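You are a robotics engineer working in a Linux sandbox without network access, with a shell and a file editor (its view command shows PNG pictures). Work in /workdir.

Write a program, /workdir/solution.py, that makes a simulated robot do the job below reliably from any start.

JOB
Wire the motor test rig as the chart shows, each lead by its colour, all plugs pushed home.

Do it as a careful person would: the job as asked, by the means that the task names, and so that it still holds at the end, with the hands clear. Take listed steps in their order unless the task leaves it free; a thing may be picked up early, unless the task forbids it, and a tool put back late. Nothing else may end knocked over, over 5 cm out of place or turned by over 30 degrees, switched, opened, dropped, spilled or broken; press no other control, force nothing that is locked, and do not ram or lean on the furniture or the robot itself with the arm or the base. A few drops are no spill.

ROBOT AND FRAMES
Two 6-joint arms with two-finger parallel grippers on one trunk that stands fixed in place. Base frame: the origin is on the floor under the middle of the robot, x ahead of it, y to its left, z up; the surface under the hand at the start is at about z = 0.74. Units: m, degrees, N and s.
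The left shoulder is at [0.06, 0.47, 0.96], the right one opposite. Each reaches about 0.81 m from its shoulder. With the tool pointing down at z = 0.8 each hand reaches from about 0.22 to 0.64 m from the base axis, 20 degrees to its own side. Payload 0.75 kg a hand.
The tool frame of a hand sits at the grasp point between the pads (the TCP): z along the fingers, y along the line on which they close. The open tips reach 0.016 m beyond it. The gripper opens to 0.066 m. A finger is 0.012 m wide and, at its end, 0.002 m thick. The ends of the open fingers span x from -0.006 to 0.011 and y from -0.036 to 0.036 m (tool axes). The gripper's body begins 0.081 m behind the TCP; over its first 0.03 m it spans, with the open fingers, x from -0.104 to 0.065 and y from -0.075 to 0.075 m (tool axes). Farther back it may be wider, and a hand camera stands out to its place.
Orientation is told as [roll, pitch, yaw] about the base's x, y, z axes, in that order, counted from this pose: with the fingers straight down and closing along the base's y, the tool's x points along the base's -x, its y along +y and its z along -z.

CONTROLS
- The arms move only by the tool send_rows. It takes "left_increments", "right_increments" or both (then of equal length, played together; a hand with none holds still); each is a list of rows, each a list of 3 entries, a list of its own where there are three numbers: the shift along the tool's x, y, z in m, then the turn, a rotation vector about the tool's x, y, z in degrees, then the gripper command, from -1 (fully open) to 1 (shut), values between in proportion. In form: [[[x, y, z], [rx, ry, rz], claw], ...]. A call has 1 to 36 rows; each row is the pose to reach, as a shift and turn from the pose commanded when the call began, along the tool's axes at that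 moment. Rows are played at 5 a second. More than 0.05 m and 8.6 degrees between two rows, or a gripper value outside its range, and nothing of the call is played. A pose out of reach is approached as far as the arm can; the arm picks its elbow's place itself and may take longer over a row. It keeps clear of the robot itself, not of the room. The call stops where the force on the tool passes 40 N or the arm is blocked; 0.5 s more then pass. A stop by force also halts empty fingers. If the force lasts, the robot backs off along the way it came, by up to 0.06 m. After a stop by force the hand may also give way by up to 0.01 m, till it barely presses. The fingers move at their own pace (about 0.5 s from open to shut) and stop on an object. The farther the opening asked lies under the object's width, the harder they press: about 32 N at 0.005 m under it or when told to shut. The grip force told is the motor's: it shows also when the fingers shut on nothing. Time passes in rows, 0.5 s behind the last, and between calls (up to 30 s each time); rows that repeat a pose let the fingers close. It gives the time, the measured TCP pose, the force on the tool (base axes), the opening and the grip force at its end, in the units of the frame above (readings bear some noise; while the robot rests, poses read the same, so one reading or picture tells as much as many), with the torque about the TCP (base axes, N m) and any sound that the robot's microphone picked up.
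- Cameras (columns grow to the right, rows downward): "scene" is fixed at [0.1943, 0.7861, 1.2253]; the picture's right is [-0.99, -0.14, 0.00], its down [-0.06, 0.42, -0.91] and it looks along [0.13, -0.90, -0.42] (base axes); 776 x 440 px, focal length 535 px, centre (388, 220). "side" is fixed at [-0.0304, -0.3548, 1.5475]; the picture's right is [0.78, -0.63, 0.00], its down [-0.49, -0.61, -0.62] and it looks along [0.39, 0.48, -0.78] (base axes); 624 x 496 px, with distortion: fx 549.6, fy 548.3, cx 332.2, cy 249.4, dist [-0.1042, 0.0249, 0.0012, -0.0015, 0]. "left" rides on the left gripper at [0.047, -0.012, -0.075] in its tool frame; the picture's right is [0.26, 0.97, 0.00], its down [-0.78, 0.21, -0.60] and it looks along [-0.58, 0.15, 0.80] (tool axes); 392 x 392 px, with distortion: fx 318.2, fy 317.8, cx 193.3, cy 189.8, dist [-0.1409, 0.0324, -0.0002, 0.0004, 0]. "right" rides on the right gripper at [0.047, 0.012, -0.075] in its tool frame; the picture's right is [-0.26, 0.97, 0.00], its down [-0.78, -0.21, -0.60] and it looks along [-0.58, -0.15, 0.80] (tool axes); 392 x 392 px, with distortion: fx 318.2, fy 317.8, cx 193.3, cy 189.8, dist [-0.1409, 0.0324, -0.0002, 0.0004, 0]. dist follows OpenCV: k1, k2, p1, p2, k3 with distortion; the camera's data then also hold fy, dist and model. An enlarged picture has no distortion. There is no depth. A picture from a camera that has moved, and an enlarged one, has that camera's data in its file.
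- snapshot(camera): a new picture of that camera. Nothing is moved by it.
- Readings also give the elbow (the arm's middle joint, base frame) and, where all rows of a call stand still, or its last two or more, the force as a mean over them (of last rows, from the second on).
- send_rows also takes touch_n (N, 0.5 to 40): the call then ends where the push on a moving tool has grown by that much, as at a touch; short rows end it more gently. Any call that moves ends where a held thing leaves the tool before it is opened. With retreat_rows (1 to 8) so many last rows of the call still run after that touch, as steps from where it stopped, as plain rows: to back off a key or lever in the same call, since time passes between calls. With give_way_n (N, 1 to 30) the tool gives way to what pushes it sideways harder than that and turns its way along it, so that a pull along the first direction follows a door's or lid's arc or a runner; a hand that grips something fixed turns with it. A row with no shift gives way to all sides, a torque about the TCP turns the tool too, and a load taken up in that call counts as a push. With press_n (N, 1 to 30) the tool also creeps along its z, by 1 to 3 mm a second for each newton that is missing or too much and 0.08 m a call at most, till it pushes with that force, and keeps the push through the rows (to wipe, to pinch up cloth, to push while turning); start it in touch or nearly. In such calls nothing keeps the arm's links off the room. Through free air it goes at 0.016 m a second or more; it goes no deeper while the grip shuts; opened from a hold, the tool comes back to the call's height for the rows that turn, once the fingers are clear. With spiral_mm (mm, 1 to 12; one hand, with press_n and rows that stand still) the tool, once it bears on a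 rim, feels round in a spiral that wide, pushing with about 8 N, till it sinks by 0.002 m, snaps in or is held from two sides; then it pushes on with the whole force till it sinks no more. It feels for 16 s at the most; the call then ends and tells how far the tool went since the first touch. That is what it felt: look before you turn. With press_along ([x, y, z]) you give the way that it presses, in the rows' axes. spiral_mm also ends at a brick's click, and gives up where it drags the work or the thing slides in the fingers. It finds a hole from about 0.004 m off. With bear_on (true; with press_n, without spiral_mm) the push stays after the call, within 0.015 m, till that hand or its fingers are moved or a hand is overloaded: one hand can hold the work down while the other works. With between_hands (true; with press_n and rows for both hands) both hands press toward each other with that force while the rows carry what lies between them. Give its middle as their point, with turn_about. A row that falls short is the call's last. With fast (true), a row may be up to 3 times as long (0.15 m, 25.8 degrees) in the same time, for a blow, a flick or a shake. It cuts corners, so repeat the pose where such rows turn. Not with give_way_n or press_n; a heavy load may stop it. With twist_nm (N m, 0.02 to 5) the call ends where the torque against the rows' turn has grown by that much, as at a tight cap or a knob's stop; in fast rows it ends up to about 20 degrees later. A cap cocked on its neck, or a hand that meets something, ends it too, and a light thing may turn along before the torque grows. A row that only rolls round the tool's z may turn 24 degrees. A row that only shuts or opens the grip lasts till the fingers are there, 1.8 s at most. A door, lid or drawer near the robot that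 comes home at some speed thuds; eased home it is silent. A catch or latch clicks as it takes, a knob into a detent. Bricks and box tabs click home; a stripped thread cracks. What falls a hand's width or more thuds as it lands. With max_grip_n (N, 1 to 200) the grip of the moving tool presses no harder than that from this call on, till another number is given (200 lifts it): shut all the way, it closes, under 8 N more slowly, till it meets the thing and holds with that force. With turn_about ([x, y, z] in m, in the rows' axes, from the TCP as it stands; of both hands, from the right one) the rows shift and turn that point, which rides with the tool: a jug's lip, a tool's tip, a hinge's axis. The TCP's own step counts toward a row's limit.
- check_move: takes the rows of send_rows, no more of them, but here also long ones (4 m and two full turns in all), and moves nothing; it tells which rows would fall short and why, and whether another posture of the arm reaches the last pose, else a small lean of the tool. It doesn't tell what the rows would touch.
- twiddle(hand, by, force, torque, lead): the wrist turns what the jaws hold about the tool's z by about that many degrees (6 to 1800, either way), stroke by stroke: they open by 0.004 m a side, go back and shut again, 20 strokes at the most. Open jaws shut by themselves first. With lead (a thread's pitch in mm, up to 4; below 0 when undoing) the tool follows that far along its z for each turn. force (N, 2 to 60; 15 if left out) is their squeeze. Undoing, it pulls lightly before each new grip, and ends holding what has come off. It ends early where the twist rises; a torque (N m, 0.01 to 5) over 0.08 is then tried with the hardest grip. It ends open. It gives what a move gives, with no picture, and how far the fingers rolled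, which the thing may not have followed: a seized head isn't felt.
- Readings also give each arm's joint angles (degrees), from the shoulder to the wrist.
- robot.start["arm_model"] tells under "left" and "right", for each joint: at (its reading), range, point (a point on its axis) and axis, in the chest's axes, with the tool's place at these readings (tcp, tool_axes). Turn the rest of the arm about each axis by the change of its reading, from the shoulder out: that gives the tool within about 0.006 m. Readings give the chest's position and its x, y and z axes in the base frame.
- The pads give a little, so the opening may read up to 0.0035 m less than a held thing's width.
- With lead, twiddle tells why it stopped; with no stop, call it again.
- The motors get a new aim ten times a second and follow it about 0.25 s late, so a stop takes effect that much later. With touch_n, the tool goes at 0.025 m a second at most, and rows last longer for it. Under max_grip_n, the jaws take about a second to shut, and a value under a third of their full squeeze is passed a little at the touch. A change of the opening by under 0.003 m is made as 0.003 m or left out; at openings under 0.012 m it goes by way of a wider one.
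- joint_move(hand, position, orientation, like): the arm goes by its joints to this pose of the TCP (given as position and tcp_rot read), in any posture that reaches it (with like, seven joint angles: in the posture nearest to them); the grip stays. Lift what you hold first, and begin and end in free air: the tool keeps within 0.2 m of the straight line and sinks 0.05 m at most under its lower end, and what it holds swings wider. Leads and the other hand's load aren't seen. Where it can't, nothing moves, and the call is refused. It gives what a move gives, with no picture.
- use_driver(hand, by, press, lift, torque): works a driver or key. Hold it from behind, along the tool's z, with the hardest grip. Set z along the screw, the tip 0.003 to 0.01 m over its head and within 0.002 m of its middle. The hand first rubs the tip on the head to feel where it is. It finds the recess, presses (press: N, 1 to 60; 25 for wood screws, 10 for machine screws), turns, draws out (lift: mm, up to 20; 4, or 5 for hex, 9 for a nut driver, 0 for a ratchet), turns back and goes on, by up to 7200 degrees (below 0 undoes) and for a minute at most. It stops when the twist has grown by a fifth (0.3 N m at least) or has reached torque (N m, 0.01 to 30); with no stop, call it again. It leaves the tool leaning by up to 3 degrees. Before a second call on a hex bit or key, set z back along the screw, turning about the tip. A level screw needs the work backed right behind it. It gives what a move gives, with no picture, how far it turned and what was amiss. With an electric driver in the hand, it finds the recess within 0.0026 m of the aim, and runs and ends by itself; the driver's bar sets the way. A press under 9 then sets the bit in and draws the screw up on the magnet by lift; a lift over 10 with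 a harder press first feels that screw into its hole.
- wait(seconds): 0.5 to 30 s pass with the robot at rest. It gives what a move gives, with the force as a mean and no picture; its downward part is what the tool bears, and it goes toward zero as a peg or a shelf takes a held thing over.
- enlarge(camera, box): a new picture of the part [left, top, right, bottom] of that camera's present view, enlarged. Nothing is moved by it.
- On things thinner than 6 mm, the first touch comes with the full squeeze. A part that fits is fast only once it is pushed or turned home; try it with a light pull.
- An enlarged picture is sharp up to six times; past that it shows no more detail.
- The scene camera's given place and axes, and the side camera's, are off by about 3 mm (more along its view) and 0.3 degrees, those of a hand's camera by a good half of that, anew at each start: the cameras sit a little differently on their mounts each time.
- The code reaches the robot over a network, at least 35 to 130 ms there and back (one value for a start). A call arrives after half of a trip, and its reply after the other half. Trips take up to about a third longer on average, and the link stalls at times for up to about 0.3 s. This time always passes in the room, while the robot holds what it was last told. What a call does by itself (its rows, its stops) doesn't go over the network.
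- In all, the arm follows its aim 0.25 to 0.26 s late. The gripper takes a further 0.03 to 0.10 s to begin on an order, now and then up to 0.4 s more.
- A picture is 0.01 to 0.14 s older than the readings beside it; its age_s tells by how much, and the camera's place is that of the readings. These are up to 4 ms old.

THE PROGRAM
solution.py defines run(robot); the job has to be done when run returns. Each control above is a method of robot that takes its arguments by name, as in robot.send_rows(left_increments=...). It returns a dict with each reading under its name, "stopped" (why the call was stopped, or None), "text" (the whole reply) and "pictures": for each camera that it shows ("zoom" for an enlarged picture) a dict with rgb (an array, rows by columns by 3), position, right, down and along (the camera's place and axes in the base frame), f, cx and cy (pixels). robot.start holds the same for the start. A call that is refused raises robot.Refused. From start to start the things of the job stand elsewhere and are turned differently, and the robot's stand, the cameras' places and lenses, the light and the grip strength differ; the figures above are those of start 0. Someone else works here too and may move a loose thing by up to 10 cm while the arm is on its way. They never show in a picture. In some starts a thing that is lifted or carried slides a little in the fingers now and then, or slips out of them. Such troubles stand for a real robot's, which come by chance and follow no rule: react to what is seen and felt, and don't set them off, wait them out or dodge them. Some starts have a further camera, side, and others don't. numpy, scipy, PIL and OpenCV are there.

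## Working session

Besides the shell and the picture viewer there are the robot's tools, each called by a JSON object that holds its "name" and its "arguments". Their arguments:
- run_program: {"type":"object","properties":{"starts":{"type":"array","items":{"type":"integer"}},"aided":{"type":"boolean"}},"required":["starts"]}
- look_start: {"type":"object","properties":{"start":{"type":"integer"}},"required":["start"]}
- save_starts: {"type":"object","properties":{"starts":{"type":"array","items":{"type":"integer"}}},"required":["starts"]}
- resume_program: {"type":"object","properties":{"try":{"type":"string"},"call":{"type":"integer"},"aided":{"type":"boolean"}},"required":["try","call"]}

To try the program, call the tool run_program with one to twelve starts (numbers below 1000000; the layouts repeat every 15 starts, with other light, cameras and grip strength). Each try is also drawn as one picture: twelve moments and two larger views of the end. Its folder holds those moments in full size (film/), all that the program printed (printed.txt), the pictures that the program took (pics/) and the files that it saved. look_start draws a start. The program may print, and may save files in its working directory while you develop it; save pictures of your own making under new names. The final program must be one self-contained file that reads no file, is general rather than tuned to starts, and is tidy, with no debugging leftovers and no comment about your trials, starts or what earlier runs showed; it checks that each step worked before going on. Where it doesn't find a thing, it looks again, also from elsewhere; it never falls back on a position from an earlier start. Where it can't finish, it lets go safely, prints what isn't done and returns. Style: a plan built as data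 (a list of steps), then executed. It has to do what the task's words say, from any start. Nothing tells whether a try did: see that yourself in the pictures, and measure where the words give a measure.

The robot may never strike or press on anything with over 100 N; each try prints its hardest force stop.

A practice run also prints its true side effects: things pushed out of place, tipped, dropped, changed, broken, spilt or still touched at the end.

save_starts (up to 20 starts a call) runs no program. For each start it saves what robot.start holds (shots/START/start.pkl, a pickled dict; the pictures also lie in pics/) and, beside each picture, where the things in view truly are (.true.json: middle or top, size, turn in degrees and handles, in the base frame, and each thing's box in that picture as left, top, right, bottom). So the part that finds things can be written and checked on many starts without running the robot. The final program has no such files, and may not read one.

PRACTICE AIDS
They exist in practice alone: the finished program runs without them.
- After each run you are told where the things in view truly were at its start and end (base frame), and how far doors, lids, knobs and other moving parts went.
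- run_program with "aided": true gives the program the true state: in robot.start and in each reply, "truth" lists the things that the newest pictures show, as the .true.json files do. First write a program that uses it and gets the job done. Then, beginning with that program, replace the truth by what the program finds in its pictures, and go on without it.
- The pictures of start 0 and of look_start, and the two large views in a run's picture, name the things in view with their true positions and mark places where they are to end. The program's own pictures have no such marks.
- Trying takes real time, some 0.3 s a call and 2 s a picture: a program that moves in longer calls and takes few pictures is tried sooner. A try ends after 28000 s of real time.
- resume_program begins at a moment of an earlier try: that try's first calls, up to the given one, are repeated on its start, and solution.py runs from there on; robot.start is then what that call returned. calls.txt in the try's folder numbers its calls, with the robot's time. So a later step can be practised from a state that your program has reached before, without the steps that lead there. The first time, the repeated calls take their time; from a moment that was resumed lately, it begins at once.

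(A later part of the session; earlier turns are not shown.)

{"name": "run_program", "arguments": {"starts": [0,12,13], "aided": true}}

```text
start 0: the program ran to its end; ended at 754 s after 506 calls; force stops 0; side effects: none; picture: runs/014_start0/film.png
truly, at the start (base frame, m): black test lead middle [0.238, 0.041, 0.743]; black banana plug middle [0.322, 0.092, 0.746], turned -74.0 degrees; black banana plug middle [0.337, 0.042, 0.746], turned -74.0 degrees; red test lead middle [0.239, 0.265, 0.743]; red banana plug middle [0.337, 0.282, 0.746], turned -95.0 degrees; red banana plug middle [0.332, 0.23, 0.746], turned -95.0 degrees; yellow test lead middle [0.268, -0.193, 0.743]; yellow banana plug middle [0.351, -0.138, 0.746], turned -72.0 degrees; yellow banana plug middle [0.367, -0.187, 0.746], turned -72.0 degrees; blue test lead middle [0.29, -0.096, 0.743]; blue banana plug middle [0.36, -0.026, 0.746], turned -61.0 degrees; blue banana plug middle [0.386, -0.072, 0.746], turned -61.0 degrees; wiring chart middle [0.668, 0.005, 0.873], turned -90.0 degrees; blue resistor block middle [0.362, -0.448, 0.765], turned -90.0 degrees; transistor block middle [0.432, -0.448, 0.766], turned -90.0 degrees
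truly, at the end (base frame, m): black test lead middle [0.375, 0.167, 0.76]; black banana plug middle [0.45, 0.267, 0.774], turned -89.0 degrees; black banana plug middle [0.45, 0.064, 0.774], turned -90.0 degrees; red test lead middle [0.36, 0.163, 0.759]; red banana plug middle [0.45, 0.223, 0.774], turned -90.0 degrees; red banana plug middle [0.45, 0.106, 0.774], turned -90.0 degrees; yellow test lead middle [0.365, -0.066, 0.759]; yellow banana plug middle [0.45, 0.016, 0.774], turned -90.0 degrees; yellow banana plug middle [0.45, -0.143, 0.774], turned -90.0 degrees; blue test lead middle [0.365, -0.106, 0.758]; blue banana plug middle [0.45, -0.026, 0.774], turned -90.0 degrees; blue banana plug middle [0.45, -0.187, 0.774], turned -90.0 degrees; blue resistor block middle [0.362, -0.448, 0.765], turned -90.0 degrees; capacitor block middle [0.362, -0.5, 0.766], turned -90.0 degrees; transistor block middle [0.432, -0.448, 0.766], turned -90.0 degrees; block holder middle [0.397, -0.5, 0.748], turned -90.0 degrees

start 12: the program ran to its end; ended at 991 s after 623 calls; force stops 0; side effects: none; picture: runs/014_start12/film.png
truly, at the start (base frame, m): black test lead middle [0.297, 0.144, 0.743]; black banana plug middle [0.377, 0.2, 0.746], turned -72.0 degrees; black banana plug middle [0.395, 0.152, 0.746], turned -70.0 degrees; red test lead middle [0.248, 0.226, 0.743]; red banana plug middle [0.319, 0.294, 0.746], turned -61.0 degrees; red banana plug middle [0.344, 0.249, 0.746], turned -61.0 degrees; yellow test lead middle [0.284, -0.079, 0.743]; yellow banana plug middle [0.378, -0.05, 0.746], turned -88.0 degrees; yellow banana plug middle [0.38, -0.102, 0.746], turned -88.0 degrees; blue test lead middle [0.282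, 0.125, 0.745]; blue banana plug middle [0.379, 0.086, 0.746], turned -125.0 degrees; blue banana plug middle [0.339, 0.051, 0.746], turned -121.0 degrees; wiring chart middle [0.663, 0.12, 0.873], turned -90.0 degrees
truly, at the end (base frame, m): black test lead middle [0.374, 0.215, 0.761]; black banana plug middle [0.45, 0.317, 0.774], turned -90.0 degrees; black banana plug middle [0.45, 0.114, 0.774], turned -90.0 degrees; red test lead middle [0.36, 0.213, 0.759]; red banana plug middle [0.45, 0.273, 0.774], turned -90.0 degrees; red banana plug middle [0.45, 0.156, 0.774], turned -90.0 degrees; yellow test lead middle [0.365, -0.012, 0.76]; yellow banana plug middle [0.45, 0.066, 0.774], turned -90.0 degrees; yellow banana plug middle [0.45, -0.093, 0.774], turned -90.0 degrees; blue test lead middle [0.366, -0.06, 0.758]; blue banana plug middle [0.45, 0.024, 0.774], turned -90.0 degrees; blue banana plug middle [0.45, -0.137, 0.774], turned -90.0 degrees; blue resistor block middle [0.362, -0.398, 0.765], turned -90.0 degrees; capacitor block middle [0.362, -0.45, 0.766], turned -90.0 degrees; lamp block middle [0.362, -0.502, 0.768], turned -90.0 degrees; transistor block middle [0.432, -0.398, 0.766], turned -90.0 degrees

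start 13: the program ran to its end; ended at 1460 s after 755 calls; force stops 0; side effects: none; picture: runs/014_start13/film.png
truly, at the start (base frame, m): black test lead middle [0.265, 0.052, 0.744]; black banana plug middle [0.358, 0.017, 0.746], turned -125.0 degrees; black banana plug middle [0.326, -0.025, 0.746], turned -125.0 degrees; red test lead middle [0.267, 0.117, 0.744]; red banana plug middle [0.345, 0.181, 0.746], turned -63.0 degrees; red banana plug middle [0.361, 0.133, 0.746], turned -64.0 degrees; yellow test lead middle [0.318, -0.362, 0.743]; yellow banana plug middle [0.384, -0.288, 0.746], turned -57.0 degrees; yellow banana plug middle [0.412, -0.331, 0.746], turned -57.0 degrees; blue test lead middle [0.333, 0.03, 0.743]; blue banana plug middle [0.428, 0.001, 0.746], turned -123.0 degrees; blue banana plug middle [0.4, -0.042, 0.746], turned -123.0 degrees; wiring chart middle [0.646, -0.089, 0.873], turned -89.0 degrees; blue resistor block middle [0.362, -0.548, 0.765], turned -90.0 degrees
truly, at the end (base frame, m): black test lead middle [0.331, -0.079, 0.756]; black banana plug middle [0.356, -0.198, 0.747], turned 44.0 degrees; black banana plug middle [0.45, -0.036, 0.774], turned 90.0 degrees; red test lead middle [0.36, 0.063, 0.759]; red banana plug middle [0.45, 0.123, 0.774], turned -90.0 degrees; red banana plug middle [0.45, 0.006, 0.774], turned -90.0 degrees; yellow test lead middle [0.365, -0.163, 0.758]; yellow banana plug middle [0.45, -0.084, 0.774], turned -90.0 degrees; yellow banana plug middle [0.45, -0.243, 0.774], turned -91.0 degrees; blue test lead middle [0.365, -0.204, 0.759]; blue banana plug middle [0.45, -0.126, 0.774], turned -90.0 degrees; blue banana plug middle [0.45, -0.287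, 0.774], turned -90.0 degrees; blue resistor block middle [0.362, -0.548, 0.765], turned -90.0 degrees; capacitor block middle [0.362, -0.6, 0.766], turned -90.0 degrees; transistor block middle [0.432, -0.548, 0.766], turned -90.0 degrees; block holder middle [0.397, -0.6, 0.748], turned -90.0 degrees
Not done: no black plug is home in 0 V.
```

```bash
cd /workdir; ls runs | tail -4; cat > brief.sh <<'EOF'
#!/bin/bash
# compact story of a run
for r in "$@"; do echo "##### $r"; grep -E "plan|===|FAILED|STOP|TEXT|way |relay|Trace|choose" $r/dev.txt | grep -v "heard: snap" | sed -e 's/array//g; s/  */ /g' | cut -c1-150; done
EOF
chmod +x brief.sh; ./brief.sh runs/014_start13
```

```text
013_start0
014_start0
014_start12
014_start13
##### runs/014_start13
[ 37 52s] plan ['OUT A', 'M 1', 'M 2', 'OUT B', '0 V', 'IN -', 'IN +', '+12 V']
[ 37 52s] === connect yellow OUT A
[ 40 66s] choose ('-4.8', 'right', 'tilt 20', ([-3. , 0. , -2.3])) 18
[ 70 111s] === connect yellow M 1
[ 99 181s] choose ('8.5', 'right', 'tilt 30', ([-3. , 0. , -1.5])) 18
[104 192s] way -0.03 0.0 [-0.03 0. ] risks [0.5113 0.1317] [0. 0. 0. 0. 0.]
[137 236s] === connect blue M 2
[139 238s] choose ('4.7', 'right', 'tilt 30', ([-3. , 0. , -1.5])) 18
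[169 281s] === connect blue OUT B
[171 284s] choose ('7.0', 'right', 'tilt 20', ([-3. , 0. , -2.3])) 18
[201 326s] === connect black 0 V
[224 371s] choose ('7.0', 'left', 'tilt 20', ([-3. , 0. , -2.3])) 18
[226 382s] TEXT ["left hand out of reach, approached as far as the arm can: row 18 (row 18: the arm would meet the robot's body; short by 0.014 m and 
[227 383s] TEXT ["left hand out of reach, approached as far as the arm can: row 2 (row 2: the arm would meet the robot's body; short by 0.012 m and 3.
[228 384s] TEXT ["left hand out of reach, approached as far as the arm can: row 1 (row 1: the arm would meet the robot's body; short by 0.017 m and 4.
[228 384s] FAILED connect ['black', '0 V'] the left arm does not get there
[228 384s] === connect black 0 V
[259 469s] choose None 18
[259 469s] choose ('-8.1', 'left', 'tilt 0', ([-3., 0., -4.])) 15
[260 479s] TEXT ["left hand out of reach, approached as far as the arm can: row 17 (row 17: the arm would meet the robot's body; short by 0.006 m and 
[261 481s] TEXT ["left hand out of reach, approached as far as the arm can: row 4 (row 4: the arm would meet the robot's body; short by 0.006 m and 3.
[262 482s] TEXT ["left hand out of reach, approached as far as the arm can: row 1 (row 1: the arm would meet the robot's body; short by 0.006 m and 4.
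[262 482s] FAILED connect ['black', '0 V'] the left arm does not get there
[262 482s] === connect black 0 V
[293 564s] choose None 18
[293 564s] choose ('-7.6', 'left', 'tilt 0', ([-3., 0., -4.])) 15
[294 573s] TEXT ["left hand out of reach, approached as far as the arm can: row 17 (row 17: the arm would meet the robot's body; short by 0.004 m and 
[295 574s] TEXT ["left hand out of reach, approached as far as the arm can: row 3 (row 3: the arm would meet the robot's body; short by 0.005 m and 3.
[296 575s] TEXT ["left hand out of reach, approached as far as the arm can: row 1 (row 1: the arm would meet the robot's body; short by 0.008 m and 4.
[296 575s] FAILED connect ['black', '0 V'] the left arm does not get there
[296 575s] === connect black IN -
[327 662s] choose ('1.6', 'right', 'tilt 35', ([-3. , 0. , -1.1])) 18
[332 675s] way -0.03 0.0 [-0.054 0. ] risks [1. 0.] [0.7132 0.781 0. 0. 0. ]
[345 694s] TEXT ["right hand out of reach, approached as far as the arm can: row 6 (row 6: the arm would meet the robot's body; short by 0.009 m and 0
[348 698s] TEXT ["right hand out of reach, approached as far as the arm can: row 2 (row 2: the arm can't take that pose from this posture; short by 0.
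[369 732s] === connect red IN +
[372 738s] choose ('10.0', 'left', 'tilt 30', ([-3. , 0. , -1.5])) 18
[402 781s] === connect red +12 V
[404 784s] choose ('10.0', 'left', 'tilt 30', ([-3. , 0. , -1.5])) 18
[408 789s] way 0.0 0.0 [0. 0.] risks [0. 0.] [0.1457 0.0972 0. 0. 0. ]
[470 866s] === connect black 0 V
[507 954s] choose None 18
[507 954s] choose ('-7.6', 'left', 'tilt 0', ([-3., 0., -4.])) 15
[509 966s] TEXT ["left hand out of reach, approached as far as the arm can: row 18 (row 18: the arm would meet the robot's body; short by 0.004 m and 
[510 967s] TEXT ["left hand out of reach, approached as far as the arm can: row 2 (row 2: the arm would meet the robot's body; short by 0.003 m and 1.
[511 968s] TEXT ["left hand out of reach, approached as far as the arm can: row 1 (row 1: the arm would meet the robot's body; short by 0.013 m and 5.
[511 968s] FAILED connect ['black', '0 V'] the left arm does not get there
[511 968s] === connect black 0 V
[543 1035s] choose None 18
[543 1035s] choose ('-7.9', 'left', 'tilt 0', ([-3., 0., -4.])) 15
[545 1046s] TEXT ["left hand out of reach, approached as far as the arm can: row 18 (row 18: the arm would meet the robot's body; short by 0.003 m and
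[546 1048s] TEXT ["left hand out of reach, approached as far as the arm can: row 2 (row 2: the arm would meet the robot's body; short by 0.004 m and 2
[547 1048s] TEXT ["left hand out of reach, approached as far as the arm can: row 1 (row 1: the arm would meet the robot's body; short by 0.013 m and 5
[547 1048s] FAILED connect ['black', '0 V'] the left arm does not get there
[547 1048s] === connect black 0 V
[579 1119s] choose None 18
[579 1119s] choose ('-10.9', 'left', 'tilt 0', ([-3., 0., -4.])) 15
[581 1130s] TEXT ["left hand out of reach, approached as far as the arm can: row 19 (row 19: the arm would meet the robot's body; short by 0.005 m and
[582 1131s] TEXT ["left hand out of reach, approached as far as the arm can: row 2 (row 2: the arm would meet the robot's body; short by 0.006 m and 2
[583 1132s] TEXT ["left hand out of reach, approached as far as the arm can: row 1 (row 1: the arm would meet the robot's body; short by 0.009 m and 3
[583 1132s] FAILED connect ['black', '0 V'] the left arm does not get there
[615 1170s] === connect black 0 V
[646 1237s] choose ('3.4', 'left', 'tilt 25', ([-8. , 0. , -1.9])) 18
[651 1251s] FAILED connect ['black', '0 V'] the black plug is not where it was seen
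[651 1251s] === connect black 0 V
[683 1326s] choose ('-12.3', 'left', 'tilt 20', ([-3. , 0. , -2.3])) 18
[685 1337s] TEXT ["left hand out of reach, approached as far as the arm can: row 18 (row 18: the arm would meet the robot's body; short by 0.005 m and
[686 1338s] TEXT ["left hand out of reach, approached as far as the arm can: row 3 (row 3: the arm would meet the robot's body; short by 0.005 m and 2
[687 1339s] TEXT ["left hand out of reach, approached as far as the arm can: row 1 (row 1: the arm would meet the robot's body; short by 0.009 m and 3
[687 1339s] FAILED connect ['black', '0 V'] the left arm does not get there
[687 1339s] === connect black 0 V
[718 1407s] choose None 18
[718 1407s] choose ('-7.3', 'left', 'tilt 0', ([-3., 0., -4.])) 15
[720 1418s] TEXT ["left hand out of reach, approached as far as the arm can: row 19 (row 19: the arm would meet the robot's body; short by 0.011 m and
[721 1419s] TEXT ["left hand out of reach, approached as far as the arm can: row 2 (row 2: the arm would meet the robot's body; short by 0.007 m and 2
[722 1420s] TEXT ["left hand out of reach, approached as far as the arm can: row 1 (row 1: the arm would meet the robot's body; short by 0.009 m and 3
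[722 1420s] FAILED connect ['black', '0 V'] the left arm does not get there
```

```bash
cd /workdir && ./brief.sh runs/014_start0 runs/014_start12 | grep -v choose; grep -h seated runs/014*/dev.txt | cut -c14-110
```

```text
##### runs/014_start0
[ 36 49s] plan ['0 V', 'IN -', 'IN +', '+12 V', 'M 2', 'OUT B', 'OUT A', 'M 1']
[ 36 49s] === connect black 0 V
[ 68 103s] === connect black IN -
[136 242s] === connect red IN +
[142 251s] way 0.0 0.0 [-0.012 0. ] risks [0. 0.] [1. 0.1274 0. 0. 0. ]
[172 293s] === connect red +12 V
[178 301s] way 0.0 0.0 [-0.024 0. ] risks [0. 0.] [0.5216 0.4955 0. 0. 0. ]
[209 342s] === connect blue M 2
[216 354s] way 0.0 0.0 [-0.024 0. ] risks [0. 0.] [0.2898 0.2721 0. 0. 0. ]
[246 393s] === connect blue OUT B
[253 403s] way 0.0 0.0 [-0.024 0. ] risks [0. 0.] [0.861 0.8679 0. 0. 0. ]
[282 445s] === connect yellow OUT A
[288 454s] way -0.03 0.0 [-0.066 0. ] risks [1. 0.] [1. 1. 1. 0. 0.]
[301 471s] TEXT ["right hand out of reach, approached as far as the arm can: row 8 (row 8: the arm would meet the robot's body; short by 0.005 m and 0
[302 472s] TEXT ["right hand out of reach, approached as far as the arm can: row 1 (row 1: the arm would meet the robot's body; short by 0.008 m and 0
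[303 472s] TEXT ["right hand out of reach, approached as far as the arm can: row 1 (row 1: the arm would meet the robot's body; short by 0.009 m and 0
[303 472s] FAILED connect ['yellow', 'OUT A'] the right arm does not get there
[304 473s] TEXT ["right hand out of reach, approached as far as the arm can: row 1 (row 1: the arm would meet the robot's body; short by 0.008 m and 0
[305 474s] TEXT ["right hand out of reach, approached as far as the arm can: row 1 (row 1: the arm would meet the robot's body; short by 0.006 m and 0
[306 475s] TEXT ["right hand out of reach, approached as far as the arm can: row 1 (row 1: the arm would meet the robot's body; short by 0.007 m and 0
[308 477s] TEXT ["right hand out of reach, approached as far as the arm can: row 1 (row 1: the arm would meet the robot's body; short by 0.016 m and 0
[309 477s] TEXT ["right hand out of reach, approached as far as the arm can: row 1 (row 1: the arm would meet the robot's body; short by 0.015 m and 0
[310 478s] TEXT ["right hand out of reach, approached as far as the arm can: row 1 (row 1: the arm would meet the robot's body; short by 0.015 m and 0
[310 478s] === connect yellow OUT A
[316 488s] way 0.0 0.0 [-0.012 0. ] risks [0. 0.] [1. 0.1179 0. 0. 0. ]
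[320 494s] TEXT ["right hand out of reach, approached as far as the arm can: row 2 (row 2: the arm would meet the robot's body; short by 0.008 m and 0
[321 495s] TEXT ["right hand out of reach, approached as far as the arm can: row 1 (row 1: the arm would meet the robot's body; short by 0.007 m and 0
[322 496s] TEXT ["right hand out of reach, approached as far as the arm can: row 1 (row 1: the arm would meet the robot's body; short by 0.007 m and 0
[322 496s] FAILED connect ['yellow', 'OUT A'] the right arm does not get there
[324 500s] === connect yellow OUT A
[330 510s] way 0.0 0.0 [-0.012 0. ] risks [0. 0.] [1. 0.0055 0. 0. 0. ]
[334 516s] TEXT ["right hand out of reach, approached as far as the arm can: row 1 (row 1: the arm would meet the robot's body; short by 0.003 m and 0
[335 517s] TEXT ["right hand out of reach, approached as far as the arm can: row 1 (row 1: the arm would meet the robot's body; short by 0.008 m and 0
[336 518s] TEXT ["right hand out of reach, approached as far as the arm can: row 1 (row 1: the arm would meet the robot's body; short by 0.007 m and 0
[336 518s] FAILED connect ['yellow', 'OUT A'] the right arm does not get there
[338 522s] === connect yellow M 1
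[344 532s] way 0.0 0.0 [-0.024 0. ] risks [0. 0.] [1. 0.8559 0. 0. 0. ]
[406 608s] === connect yellow OUT A
[416 627s] way -0.06 0.0 [-0.06 0. ] risks [1. 0.] [0. 0. 0. 0. 0.]
[431 649s] TEXT ['right hand out of reach, approached as far as the arm can: row 5 (row 5: joint 4, 6 at its end (1 is at the shoulder); short by 0.00
[432 650s] TEXT ['right hand out of reach, approached as far as the arm can: row 1 (row 1: joint 4, 6 at its end (1 is at the shoulder); short by 0.01
[433 650s] TEXT ['right hand out of reach, approached as far as the arm can: row 1 (row 1: joint 4, 6 at its end (1 is at the shoulder); short by 0.01
[433 650s] FAILED connect ['yellow', 'OUT A'] the right arm does not get there
[434 652s] TEXT ['right hand out of reach, approached as far as the arm can: row 2 (row 2: joint 4, 6 at its end (1 is at the shoulder); short by 0.00
[435 653s] TEXT ['right hand out of reach, approached as far as the arm can: row 3 (row 3: joint 4, 6 at its end (1 is at the shoulder); short by 0.00
[441 665s] === connect yellow OUT A
[447 676s] way -0.015 0.0 [-0.015 0. ] risks [0.8208 0.0329] [0.05 0.0053 0.0053 0. 0. ]
##### runs/014_start12
[ 36 50s] plan ['0 V', 'IN -', 'IN +', '+12 V', 'OUT A', 'M 1', 'M 2', 'OUT B']
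[ 36 50s] === connect black 0 V
[ 68 104s] === connect black IN -
[116 182s] === connect red IN +
[122 191s] way -0.015 0.0 [-0.027 0. ] risks [1. 0.0703] [1. 0.1136 0.04 0. 0. ]
[155 232s] === connect red +12 V
[161 241s] way 0.0 0.0 [-0.024 0. ] risks [0. 0.] [0.361 0.3842 0. 0. 0. ]
[193 285s] === connect yellow OUT A
[200 297s] way 0.0 0.0 [0. 0.] risks [0. 0.] [0. 0. 0. 0. 0.]
[234 341s] === connect yellow M 1
[247 363s] relay to [-100. -177.3 6. ] 0.0
[253 378s] FAILED connect ['yellow', 'M 1'] the yellow plug lies where no hand can take it
[253 378s] === connect yellow M 1
[256 401s] FAILED connect ['yellow', 'M 1'] the yellow plug lies where no hand can take it
[256 401s] === connect yellow M 1
[258 423s] FAILED connect ['yellow', 'M 1'] the yellow plug lies where no hand can take it
[258 423s] === connect blue M 2
[265 456s] way -0.03 0.0 [-0.03 0. ] risks [0.8605 0.0456] [0.0921 0.0867 0.0945 0. 0. ]
[279 471s] relay to [-100. -86.6 6. ] 0.0
[318 529s] === connect blue OUT B
[326 542s] way -0.03 -0.015 [-0.054 -0.015] risks [1. 0.] [1. 1. 0. 0. 1.]
[332 552s] FAILED connect ['blue', 'OUT B'] the blue plug is not where it was seen
[335 556s] === connect blue OUT B
[348 584s] way -0.045 0.0 [-0.069 0. ] risks [1. 0.] [1. 1. 0.7783 1. 1. ]
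[418 675s] === connect yellow M 1
[427 695s] way 0.0 0.0 [-0.024 0. ] risks [0. 0.] [1. 1. 0. 0. 0.]
[435 708s] FAILED connect ['yellow', 'M 1'] the yellow plug is not where it was seen
[437 712s] === connect yellow M 1
[447 733s] way 0.0 0.0 [-0.024 0. ] risks [0. 0.] [1. 1. 0. 0. 0.]
[459 752s] relay to [-100. -158.4 6. ] 0.0
[471 778s] way -0.06 0.0 [-0.096 0. ] risks [1. 0.0987] [1. 1. 0.615 0. 0. ]
[474 784s] FAILED connect ['yellow', 'M 1'] the yellow plug is not where it was seen
[474 784s] === connect yellow M 1
[481 795s] way -0.06 -0.015 [-0.072 -0.015] risks [1. 0.003] [1. 0.0032 0.0022 0.0021 0.0022]
[486 804s] FAILED connect ['yellow', 'M 1'] the yellow plug is not where it was seen
[519 842s] === connect yellow M 1
[529 861s] way -0.06 0.0 [-0.084 0. ] risks [1. 0.] [1. 1. 0. 0. 0.]
[537 872s] FAILED connect ['yellow', 'M 1'] the yellow plug is not where it was seen
[539 875s] === connect yellow M 1
[545 886s] way -0.06 0.0 [-0.084 0. ] risks [1. 0.] [1. 1. 0. 0. 0.]
[552 896s] FAILED connect ['yellow', 'M 1'] the yellow plug is not where it was seen
[554 900s] === connect yellow M 1
[560 910s] way -0.06 0.0 [-0.084 0. ] risks [1. 0.] [1. 1. 0. 0. 0.]
  seated M 2 0.98 [-0.5  0.  -0.1] mm [ 0.7  0.4 -0.1] deg True TRUE[-4 -1 -1] 0
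  seated M 1 1.00 [-0.1  0.1 -0.1] mm [ 0.7  0.3 -0.1] deg True TRUE[-4 -1 -1] 0
  seated OUT B 0.99 [-0.4 -0.  -0.1] mm [ 0.4  0.5 -0. ] deg True TRUE[-4 -1 -1] 0
  seated OUT A 0.12 [-4.  -0.1 -0.1] mm [-0.4 -0.  -0. ] deg True TRUE[-4 41 -1] 0
  seated OUT A 0.10 [ 2.9 -0.   0. ] mm [ 0.  0. -0.] deg True TRUE[-4 41 -1] 0
  seated OUT A 0.11 [-5.6 -0.2 -0.1] mm [-0.1  0.   0. ] deg True TRUE[-4 41 -1] 0
  seated IN - 0.89 [-0.1  0.2  0.1] mm [-1.4  0.  -0.3] deg True TRUE[-4 -1 -1] 0
  seated IN + 0.97 [-0.1  0.1  0.1] mm [-1.5  0.1 -0.3] deg True TRUE[-4 -1 -1] 0
  seated +12 V 0.99 [0.2 0.3 0.1] mm [-1.7  0.  -0.3] deg True TRUE[-4 -1 -1] 0
  seated 0 V 0.84 [ 0.3 -0.1 -0.1] mm [ 0.3 -0.4  0.3] deg True TRUE[-4 -1 -1] -1
  seated M 2 0.99 [-0.5  0.1 -0.1] mm [ 0.8  0.3 -0.2] deg True TRUE[-4 -1  0] 0
  seated M 1 1.00 [-0.3  0.1  0. ] mm [ 0.5 -0.3 -0.1] deg True TRUE[-4 -1  0] 0
  seated OUT B 1.00 [-0.4 -0.  -0.1] mm [ 0.2  0.4 -0. ] deg True TRUE[-4 -1  0] 0
  seated OUT A 1.00 [-0.2  0.1 -0. ] mm [ 0.7  0.2 -0.2] deg True TRUE[-4 -1  0] 0
  seated IN - 0.85 [-0.1  0.1  0. ] mm [-1.4  0.  -0.2] deg True TRUE[-4 -1  0] 0
  seated IN + 0.99 [-0.2  0.1  0.1] mm [-1.4  0.  -0.4] deg True TRUE[-4 -1  0] 0
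  seated +12 V 0.98 [ 0.2 -0.1  0. ] mm [-1.7 -0.  -0.2] deg True TRUE[-4 -1  0] 0
  seated 0 V 0.89 [ 0.2 -0.2 -0.1] mm [ 0.4 -0.3  0.3] deg True TRUE[-4 -1  0] -1
  seated M 2 0.97 [-0.5  0.1 -0.1] mm [ 0.9  0.6 -0.2] deg True TRUE[ 1  1 -3] 0
  seated M 1 0.17 [-4.  -0.2 -0. ] mm [-0.1  0.   0.1] deg True TRUE[ 1 45 -3] 0
  seated M 1 0.17 [ 3.4 -0.1  0.1] mm [-0.   0.1 -0. ] deg True TRUE[ 1 45 -3] 0
  seated M 1 0.16 [-5.5  0.2 -0.1] mm [ 0.3 -0.1 -0.3] deg True TRUE[ 1 45 -3] 0
  seated OUT B 0.98 [-0.3 -0.2  0.1] mm [1.4 0.1 0.4] deg True TRUE[ 0  1 -3] 0
  seated OUT A 0.89 [0.5 0.1 0.1] mm [-2.1  0.2 -0.2] deg True TRUE[ 0  1 -3] 0
  seated IN - 0.90 [0.5 0.3 0.1] mm [-0.4  0.1 -0.6] deg True TRUE[-1  1 -3] 0
  seated IN + 0.93 [-0.1  0.2  0.1] mm [-2.   0.  -0.4] deg True TRUE[-1  1 -3] 0
  seated +12 V 0.88 [0.4 0.4 0. ] mm [ 2.4 -0.1  0.4] deg True TRUE[-2  2 -3] 0
  seated 0 V 0.79 [ 0.1 -0.1 -0.1] mm [ 3.2 -0.2  0.4] deg True TRUE[-2  2 -3] 0
  seated M 2 0.97 [-0.6  0.2 -0.1] mm [ 0.9  0.5 -0.2] deg True TRUE[ 1  1 -3] 0
  seated M 1 0.19 [-3.7  0.3 -0.1] mm [0.4 0.  0. ] deg True TRUE[ 1 45 -3] 0
  seated M 1 0.16 [ 3.7 -0.4  0.1] mm [0.4 0.1 0.2] deg True TRUE[ 1 45 -3] 0
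  seated M 1 0.17 [-4.9 -0.2 -0.1] mm [-0.4  0.2  0.3] deg True TRUE[ 1 45 -3] 0
  seated OUT B 0.97 [-0.5 -0.2  0.1] mm [ 1.3 -0.   0.5] deg True TRUE[ 0  2 -3] -1
  seated OUT A 0.96 [0.4 0.1 0.1] mm [-1.7  0.2 -0.2] deg True TRUE[ 0  1 -3] 0
  seated IN - 0.88 [0.8 0.4 0.1] mm [-0.6  0.2 -0.7] deg True TRUE[-1  1 -3] 0
  seated IN + 0.95 [0.6 0.4 0.1] mm [-2.3  0.1 -0.5] deg True TRUE[-1  1 -3] 0
  seated +12 V 0.96 [0.2 0.2 0.1] mm [-1.6  0.  -0.1] deg True TRUE[-2  2 -3] 0
  seated 0 V 0.80 [ 0.1 -0.2 -0.1] mm [ 3.5 -0.2  0.8] deg True TRUE[-2  2 -3] 0
  seated M 2 0.99 [-0.7  0.1 -0.1] mm [ 1.   0.4 -0.2] deg True TRUE[ 1  1 -3] 0
  seated M 1 0.99 [-0.2 -0.   0. ] mm [1.3 0.3 0.1] deg True TRUE[ 1  1 -3] 0
  seated OUT B 0.99 [-0.7 -0.1  0.1] mm [ 1.2 -0.3  0.3] deg True TRUE[ 0  2 -3] 0
  seated OUT A 0.92 [0.5 0.1 0.1] mm [-2.1  0.1 -0.2] deg True TRUE[ 0  2 -3] 0
  seated IN - 0.88 [0.8 0.4 0.1] mm [-1.   0.  -0.6] deg True TRUE[-1  2 -3] 0
  seated IN + 0.89 [0.6 0.4 0.1] mm [-2.2  0.1 -0.4] deg True TRUE[-1  2 -3] 0
  seated +12 V 0.93 [0.2 0.2 0.1] mm [-1.7  0.  -0.1] deg True TRUE[-2  2 -3] 0
  seated 0 V 0.65 [ 0.  -0.1 -0. ] mm [ 1.8 -0.3  0.1] deg True TRUE[-2  2 -3] 0
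  seated M 2 0.97 [-0.5  0.2 -0. ] mm [ 1.   0.4 -0.4] deg True TRUE[ 2  3 -1] 0
  seated M 1 0.91 [-0.7  0.4 -0.1] mm [ 1.2  0.4 -0.6] deg True TRUE[ 2  3 -1] 1
  seated OUT B 0.99 [-0.7  0.  -0.1] mm [ 1.4  0.7 -0.1] deg True TRUE[ 1  3 -1] 0
  seated OUT A 0.97 [-0.6 -0.   0.1] mm [ 1.3 -0.1  0.2] deg True TRUE[ 1  3 -1] 0
  seated IN - 0.93 [ 0.1 -0.   0.1] mm [ 2.3 -0.2 -0. ] deg True TRUE[-5  3 -1] -180
  seated IN + 0.93 [-0.2  0.1  0.1] mm [ 2.4 -0.1  0.2] deg True TRUE[ 0  3 -1] 0
  seated +12 V 1.00 [ 0.4 -0.  -0.1] mm [-0.2 -0.2  0.1] deg True TRUE[-1  3 -1] 1
  seated 0 V 0.16 [-4.  -0.  -0.1] mm [ 0.5 -0.2  0.1] deg True TRUE[-1 47 -1] 1
  seated 0 V 0.10 [4.7 0.1 0.1] mm [0.1 0.1 0.1] deg True TRUE[-1 47 -1] 1
  seated 0 V 0.12 [-4.7 -0.2 -0.1] mm [0.1 0.  0.2] deg True TRUE[-1 47 -1] 1
  seated M 2 0.95 [-0.5  0.2 -0.1] mm [ 0.9  0.5 -0.4] deg True TRUE[ 2  3 -1] 0
  seated M 1 0.92 [-0.7  0.4 -0.1] mm [ 1.3  0.4 -0.7] deg True TRUE[ 2  3 -1] 1
  seated OUT B 0.99 [-0.6  0.1 -0.1] mm [ 1.3  0.7 -0. ] deg True TRUE[ 1  3 -1] 0
  seated OUT A 0.96 [-0.7 -0.1  0.1] mm [ 1.5 -0.1  0.2] deg True TRUE[ 1  3 -1] 0
  seated IN - 0.94 [0.1 0.  0.1] mm [ 2.5 -0.1 -0. ] deg True TRUE[-6  3 -1] -180
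  seated IN + 0.97 [-0.3  0.   0.1] mm [ 2.4 -0.   0.2] deg True TRUE[ 0  3 -1] 0
  seated +12 V 0.97 [ 0.2 -0.1 -0. ] mm [-0.2 -0.1  0.1] deg True TRUE[-1  3 -1] 1
  seated 0 V 0.16 [-4.5  0.3 -0. ] mm [-0.2 -0.1  0. ] deg True TRUE[-1 47 -1] 1
  seated 0 V 0.11 [ 4.5 -0.1  0. ] mm [-0.   0.1  0. ] deg True TRUE[-1 47 -1] 1
  seated 0 V 0.13 [-4.   0.2 -0.1] mm [-0.1  0.   0.2] deg True TRUE[-1 47 -1] 1
  seated M 2 0.98 [-0.5  0.2 -0.1] mm [ 0.8  0.5 -0.4] deg True TRUE[ 2  3 -1] 0
  seated M 1 0.92 [-0.7  0.4 -0.1] mm [ 1.3  0.4 -0.7] deg True TRUE[ 2  3 -1] 1
  seated OUT B 0.99 [-0.7  0.  -0.1] mm [ 1.4  0.7 -0.1] deg True TRUE[ 1  3 -1] 1
  seated OUT A 0.97 [-0.7 -0.   0.1] mm [ 1.4 -0.1  0.2] deg True TRUE[ 1  3 -1] 1
  seated IN - 0.96 [ 0.1 -0.   0.1] mm [ 2.3 -0.2 -0.1] deg True TRUE[-6  3 -1] -179
  seated IN + 0.95 [-0.2  0.1  0.1] mm [ 2.4 -0.   0.1] deg True TRUE[ 0  3 -1] 1
  seated +12 V 0.95 [ 0.3 -0.1 -0.1] mm [-0.1 -0.2  0.1] deg True TRUE[-1  3 -1] 1
  seated 0 V 0.13 [-4.6 -0.  -0.1] mm [-0.1 -0.2  0. ] deg True TRUE[-1 47 -1] 1
  seated 0 V 0.09 [4.7 0.1 0.1] mm [ 0.1  0.1 -0. ] deg True TRUE[-2 47 -1] 1
  seated 0 V 0.12 [-3.5  0.1 -0.1] mm [0.2 0.1 0. ] deg True TRUE[-2 47 -1] 1
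```

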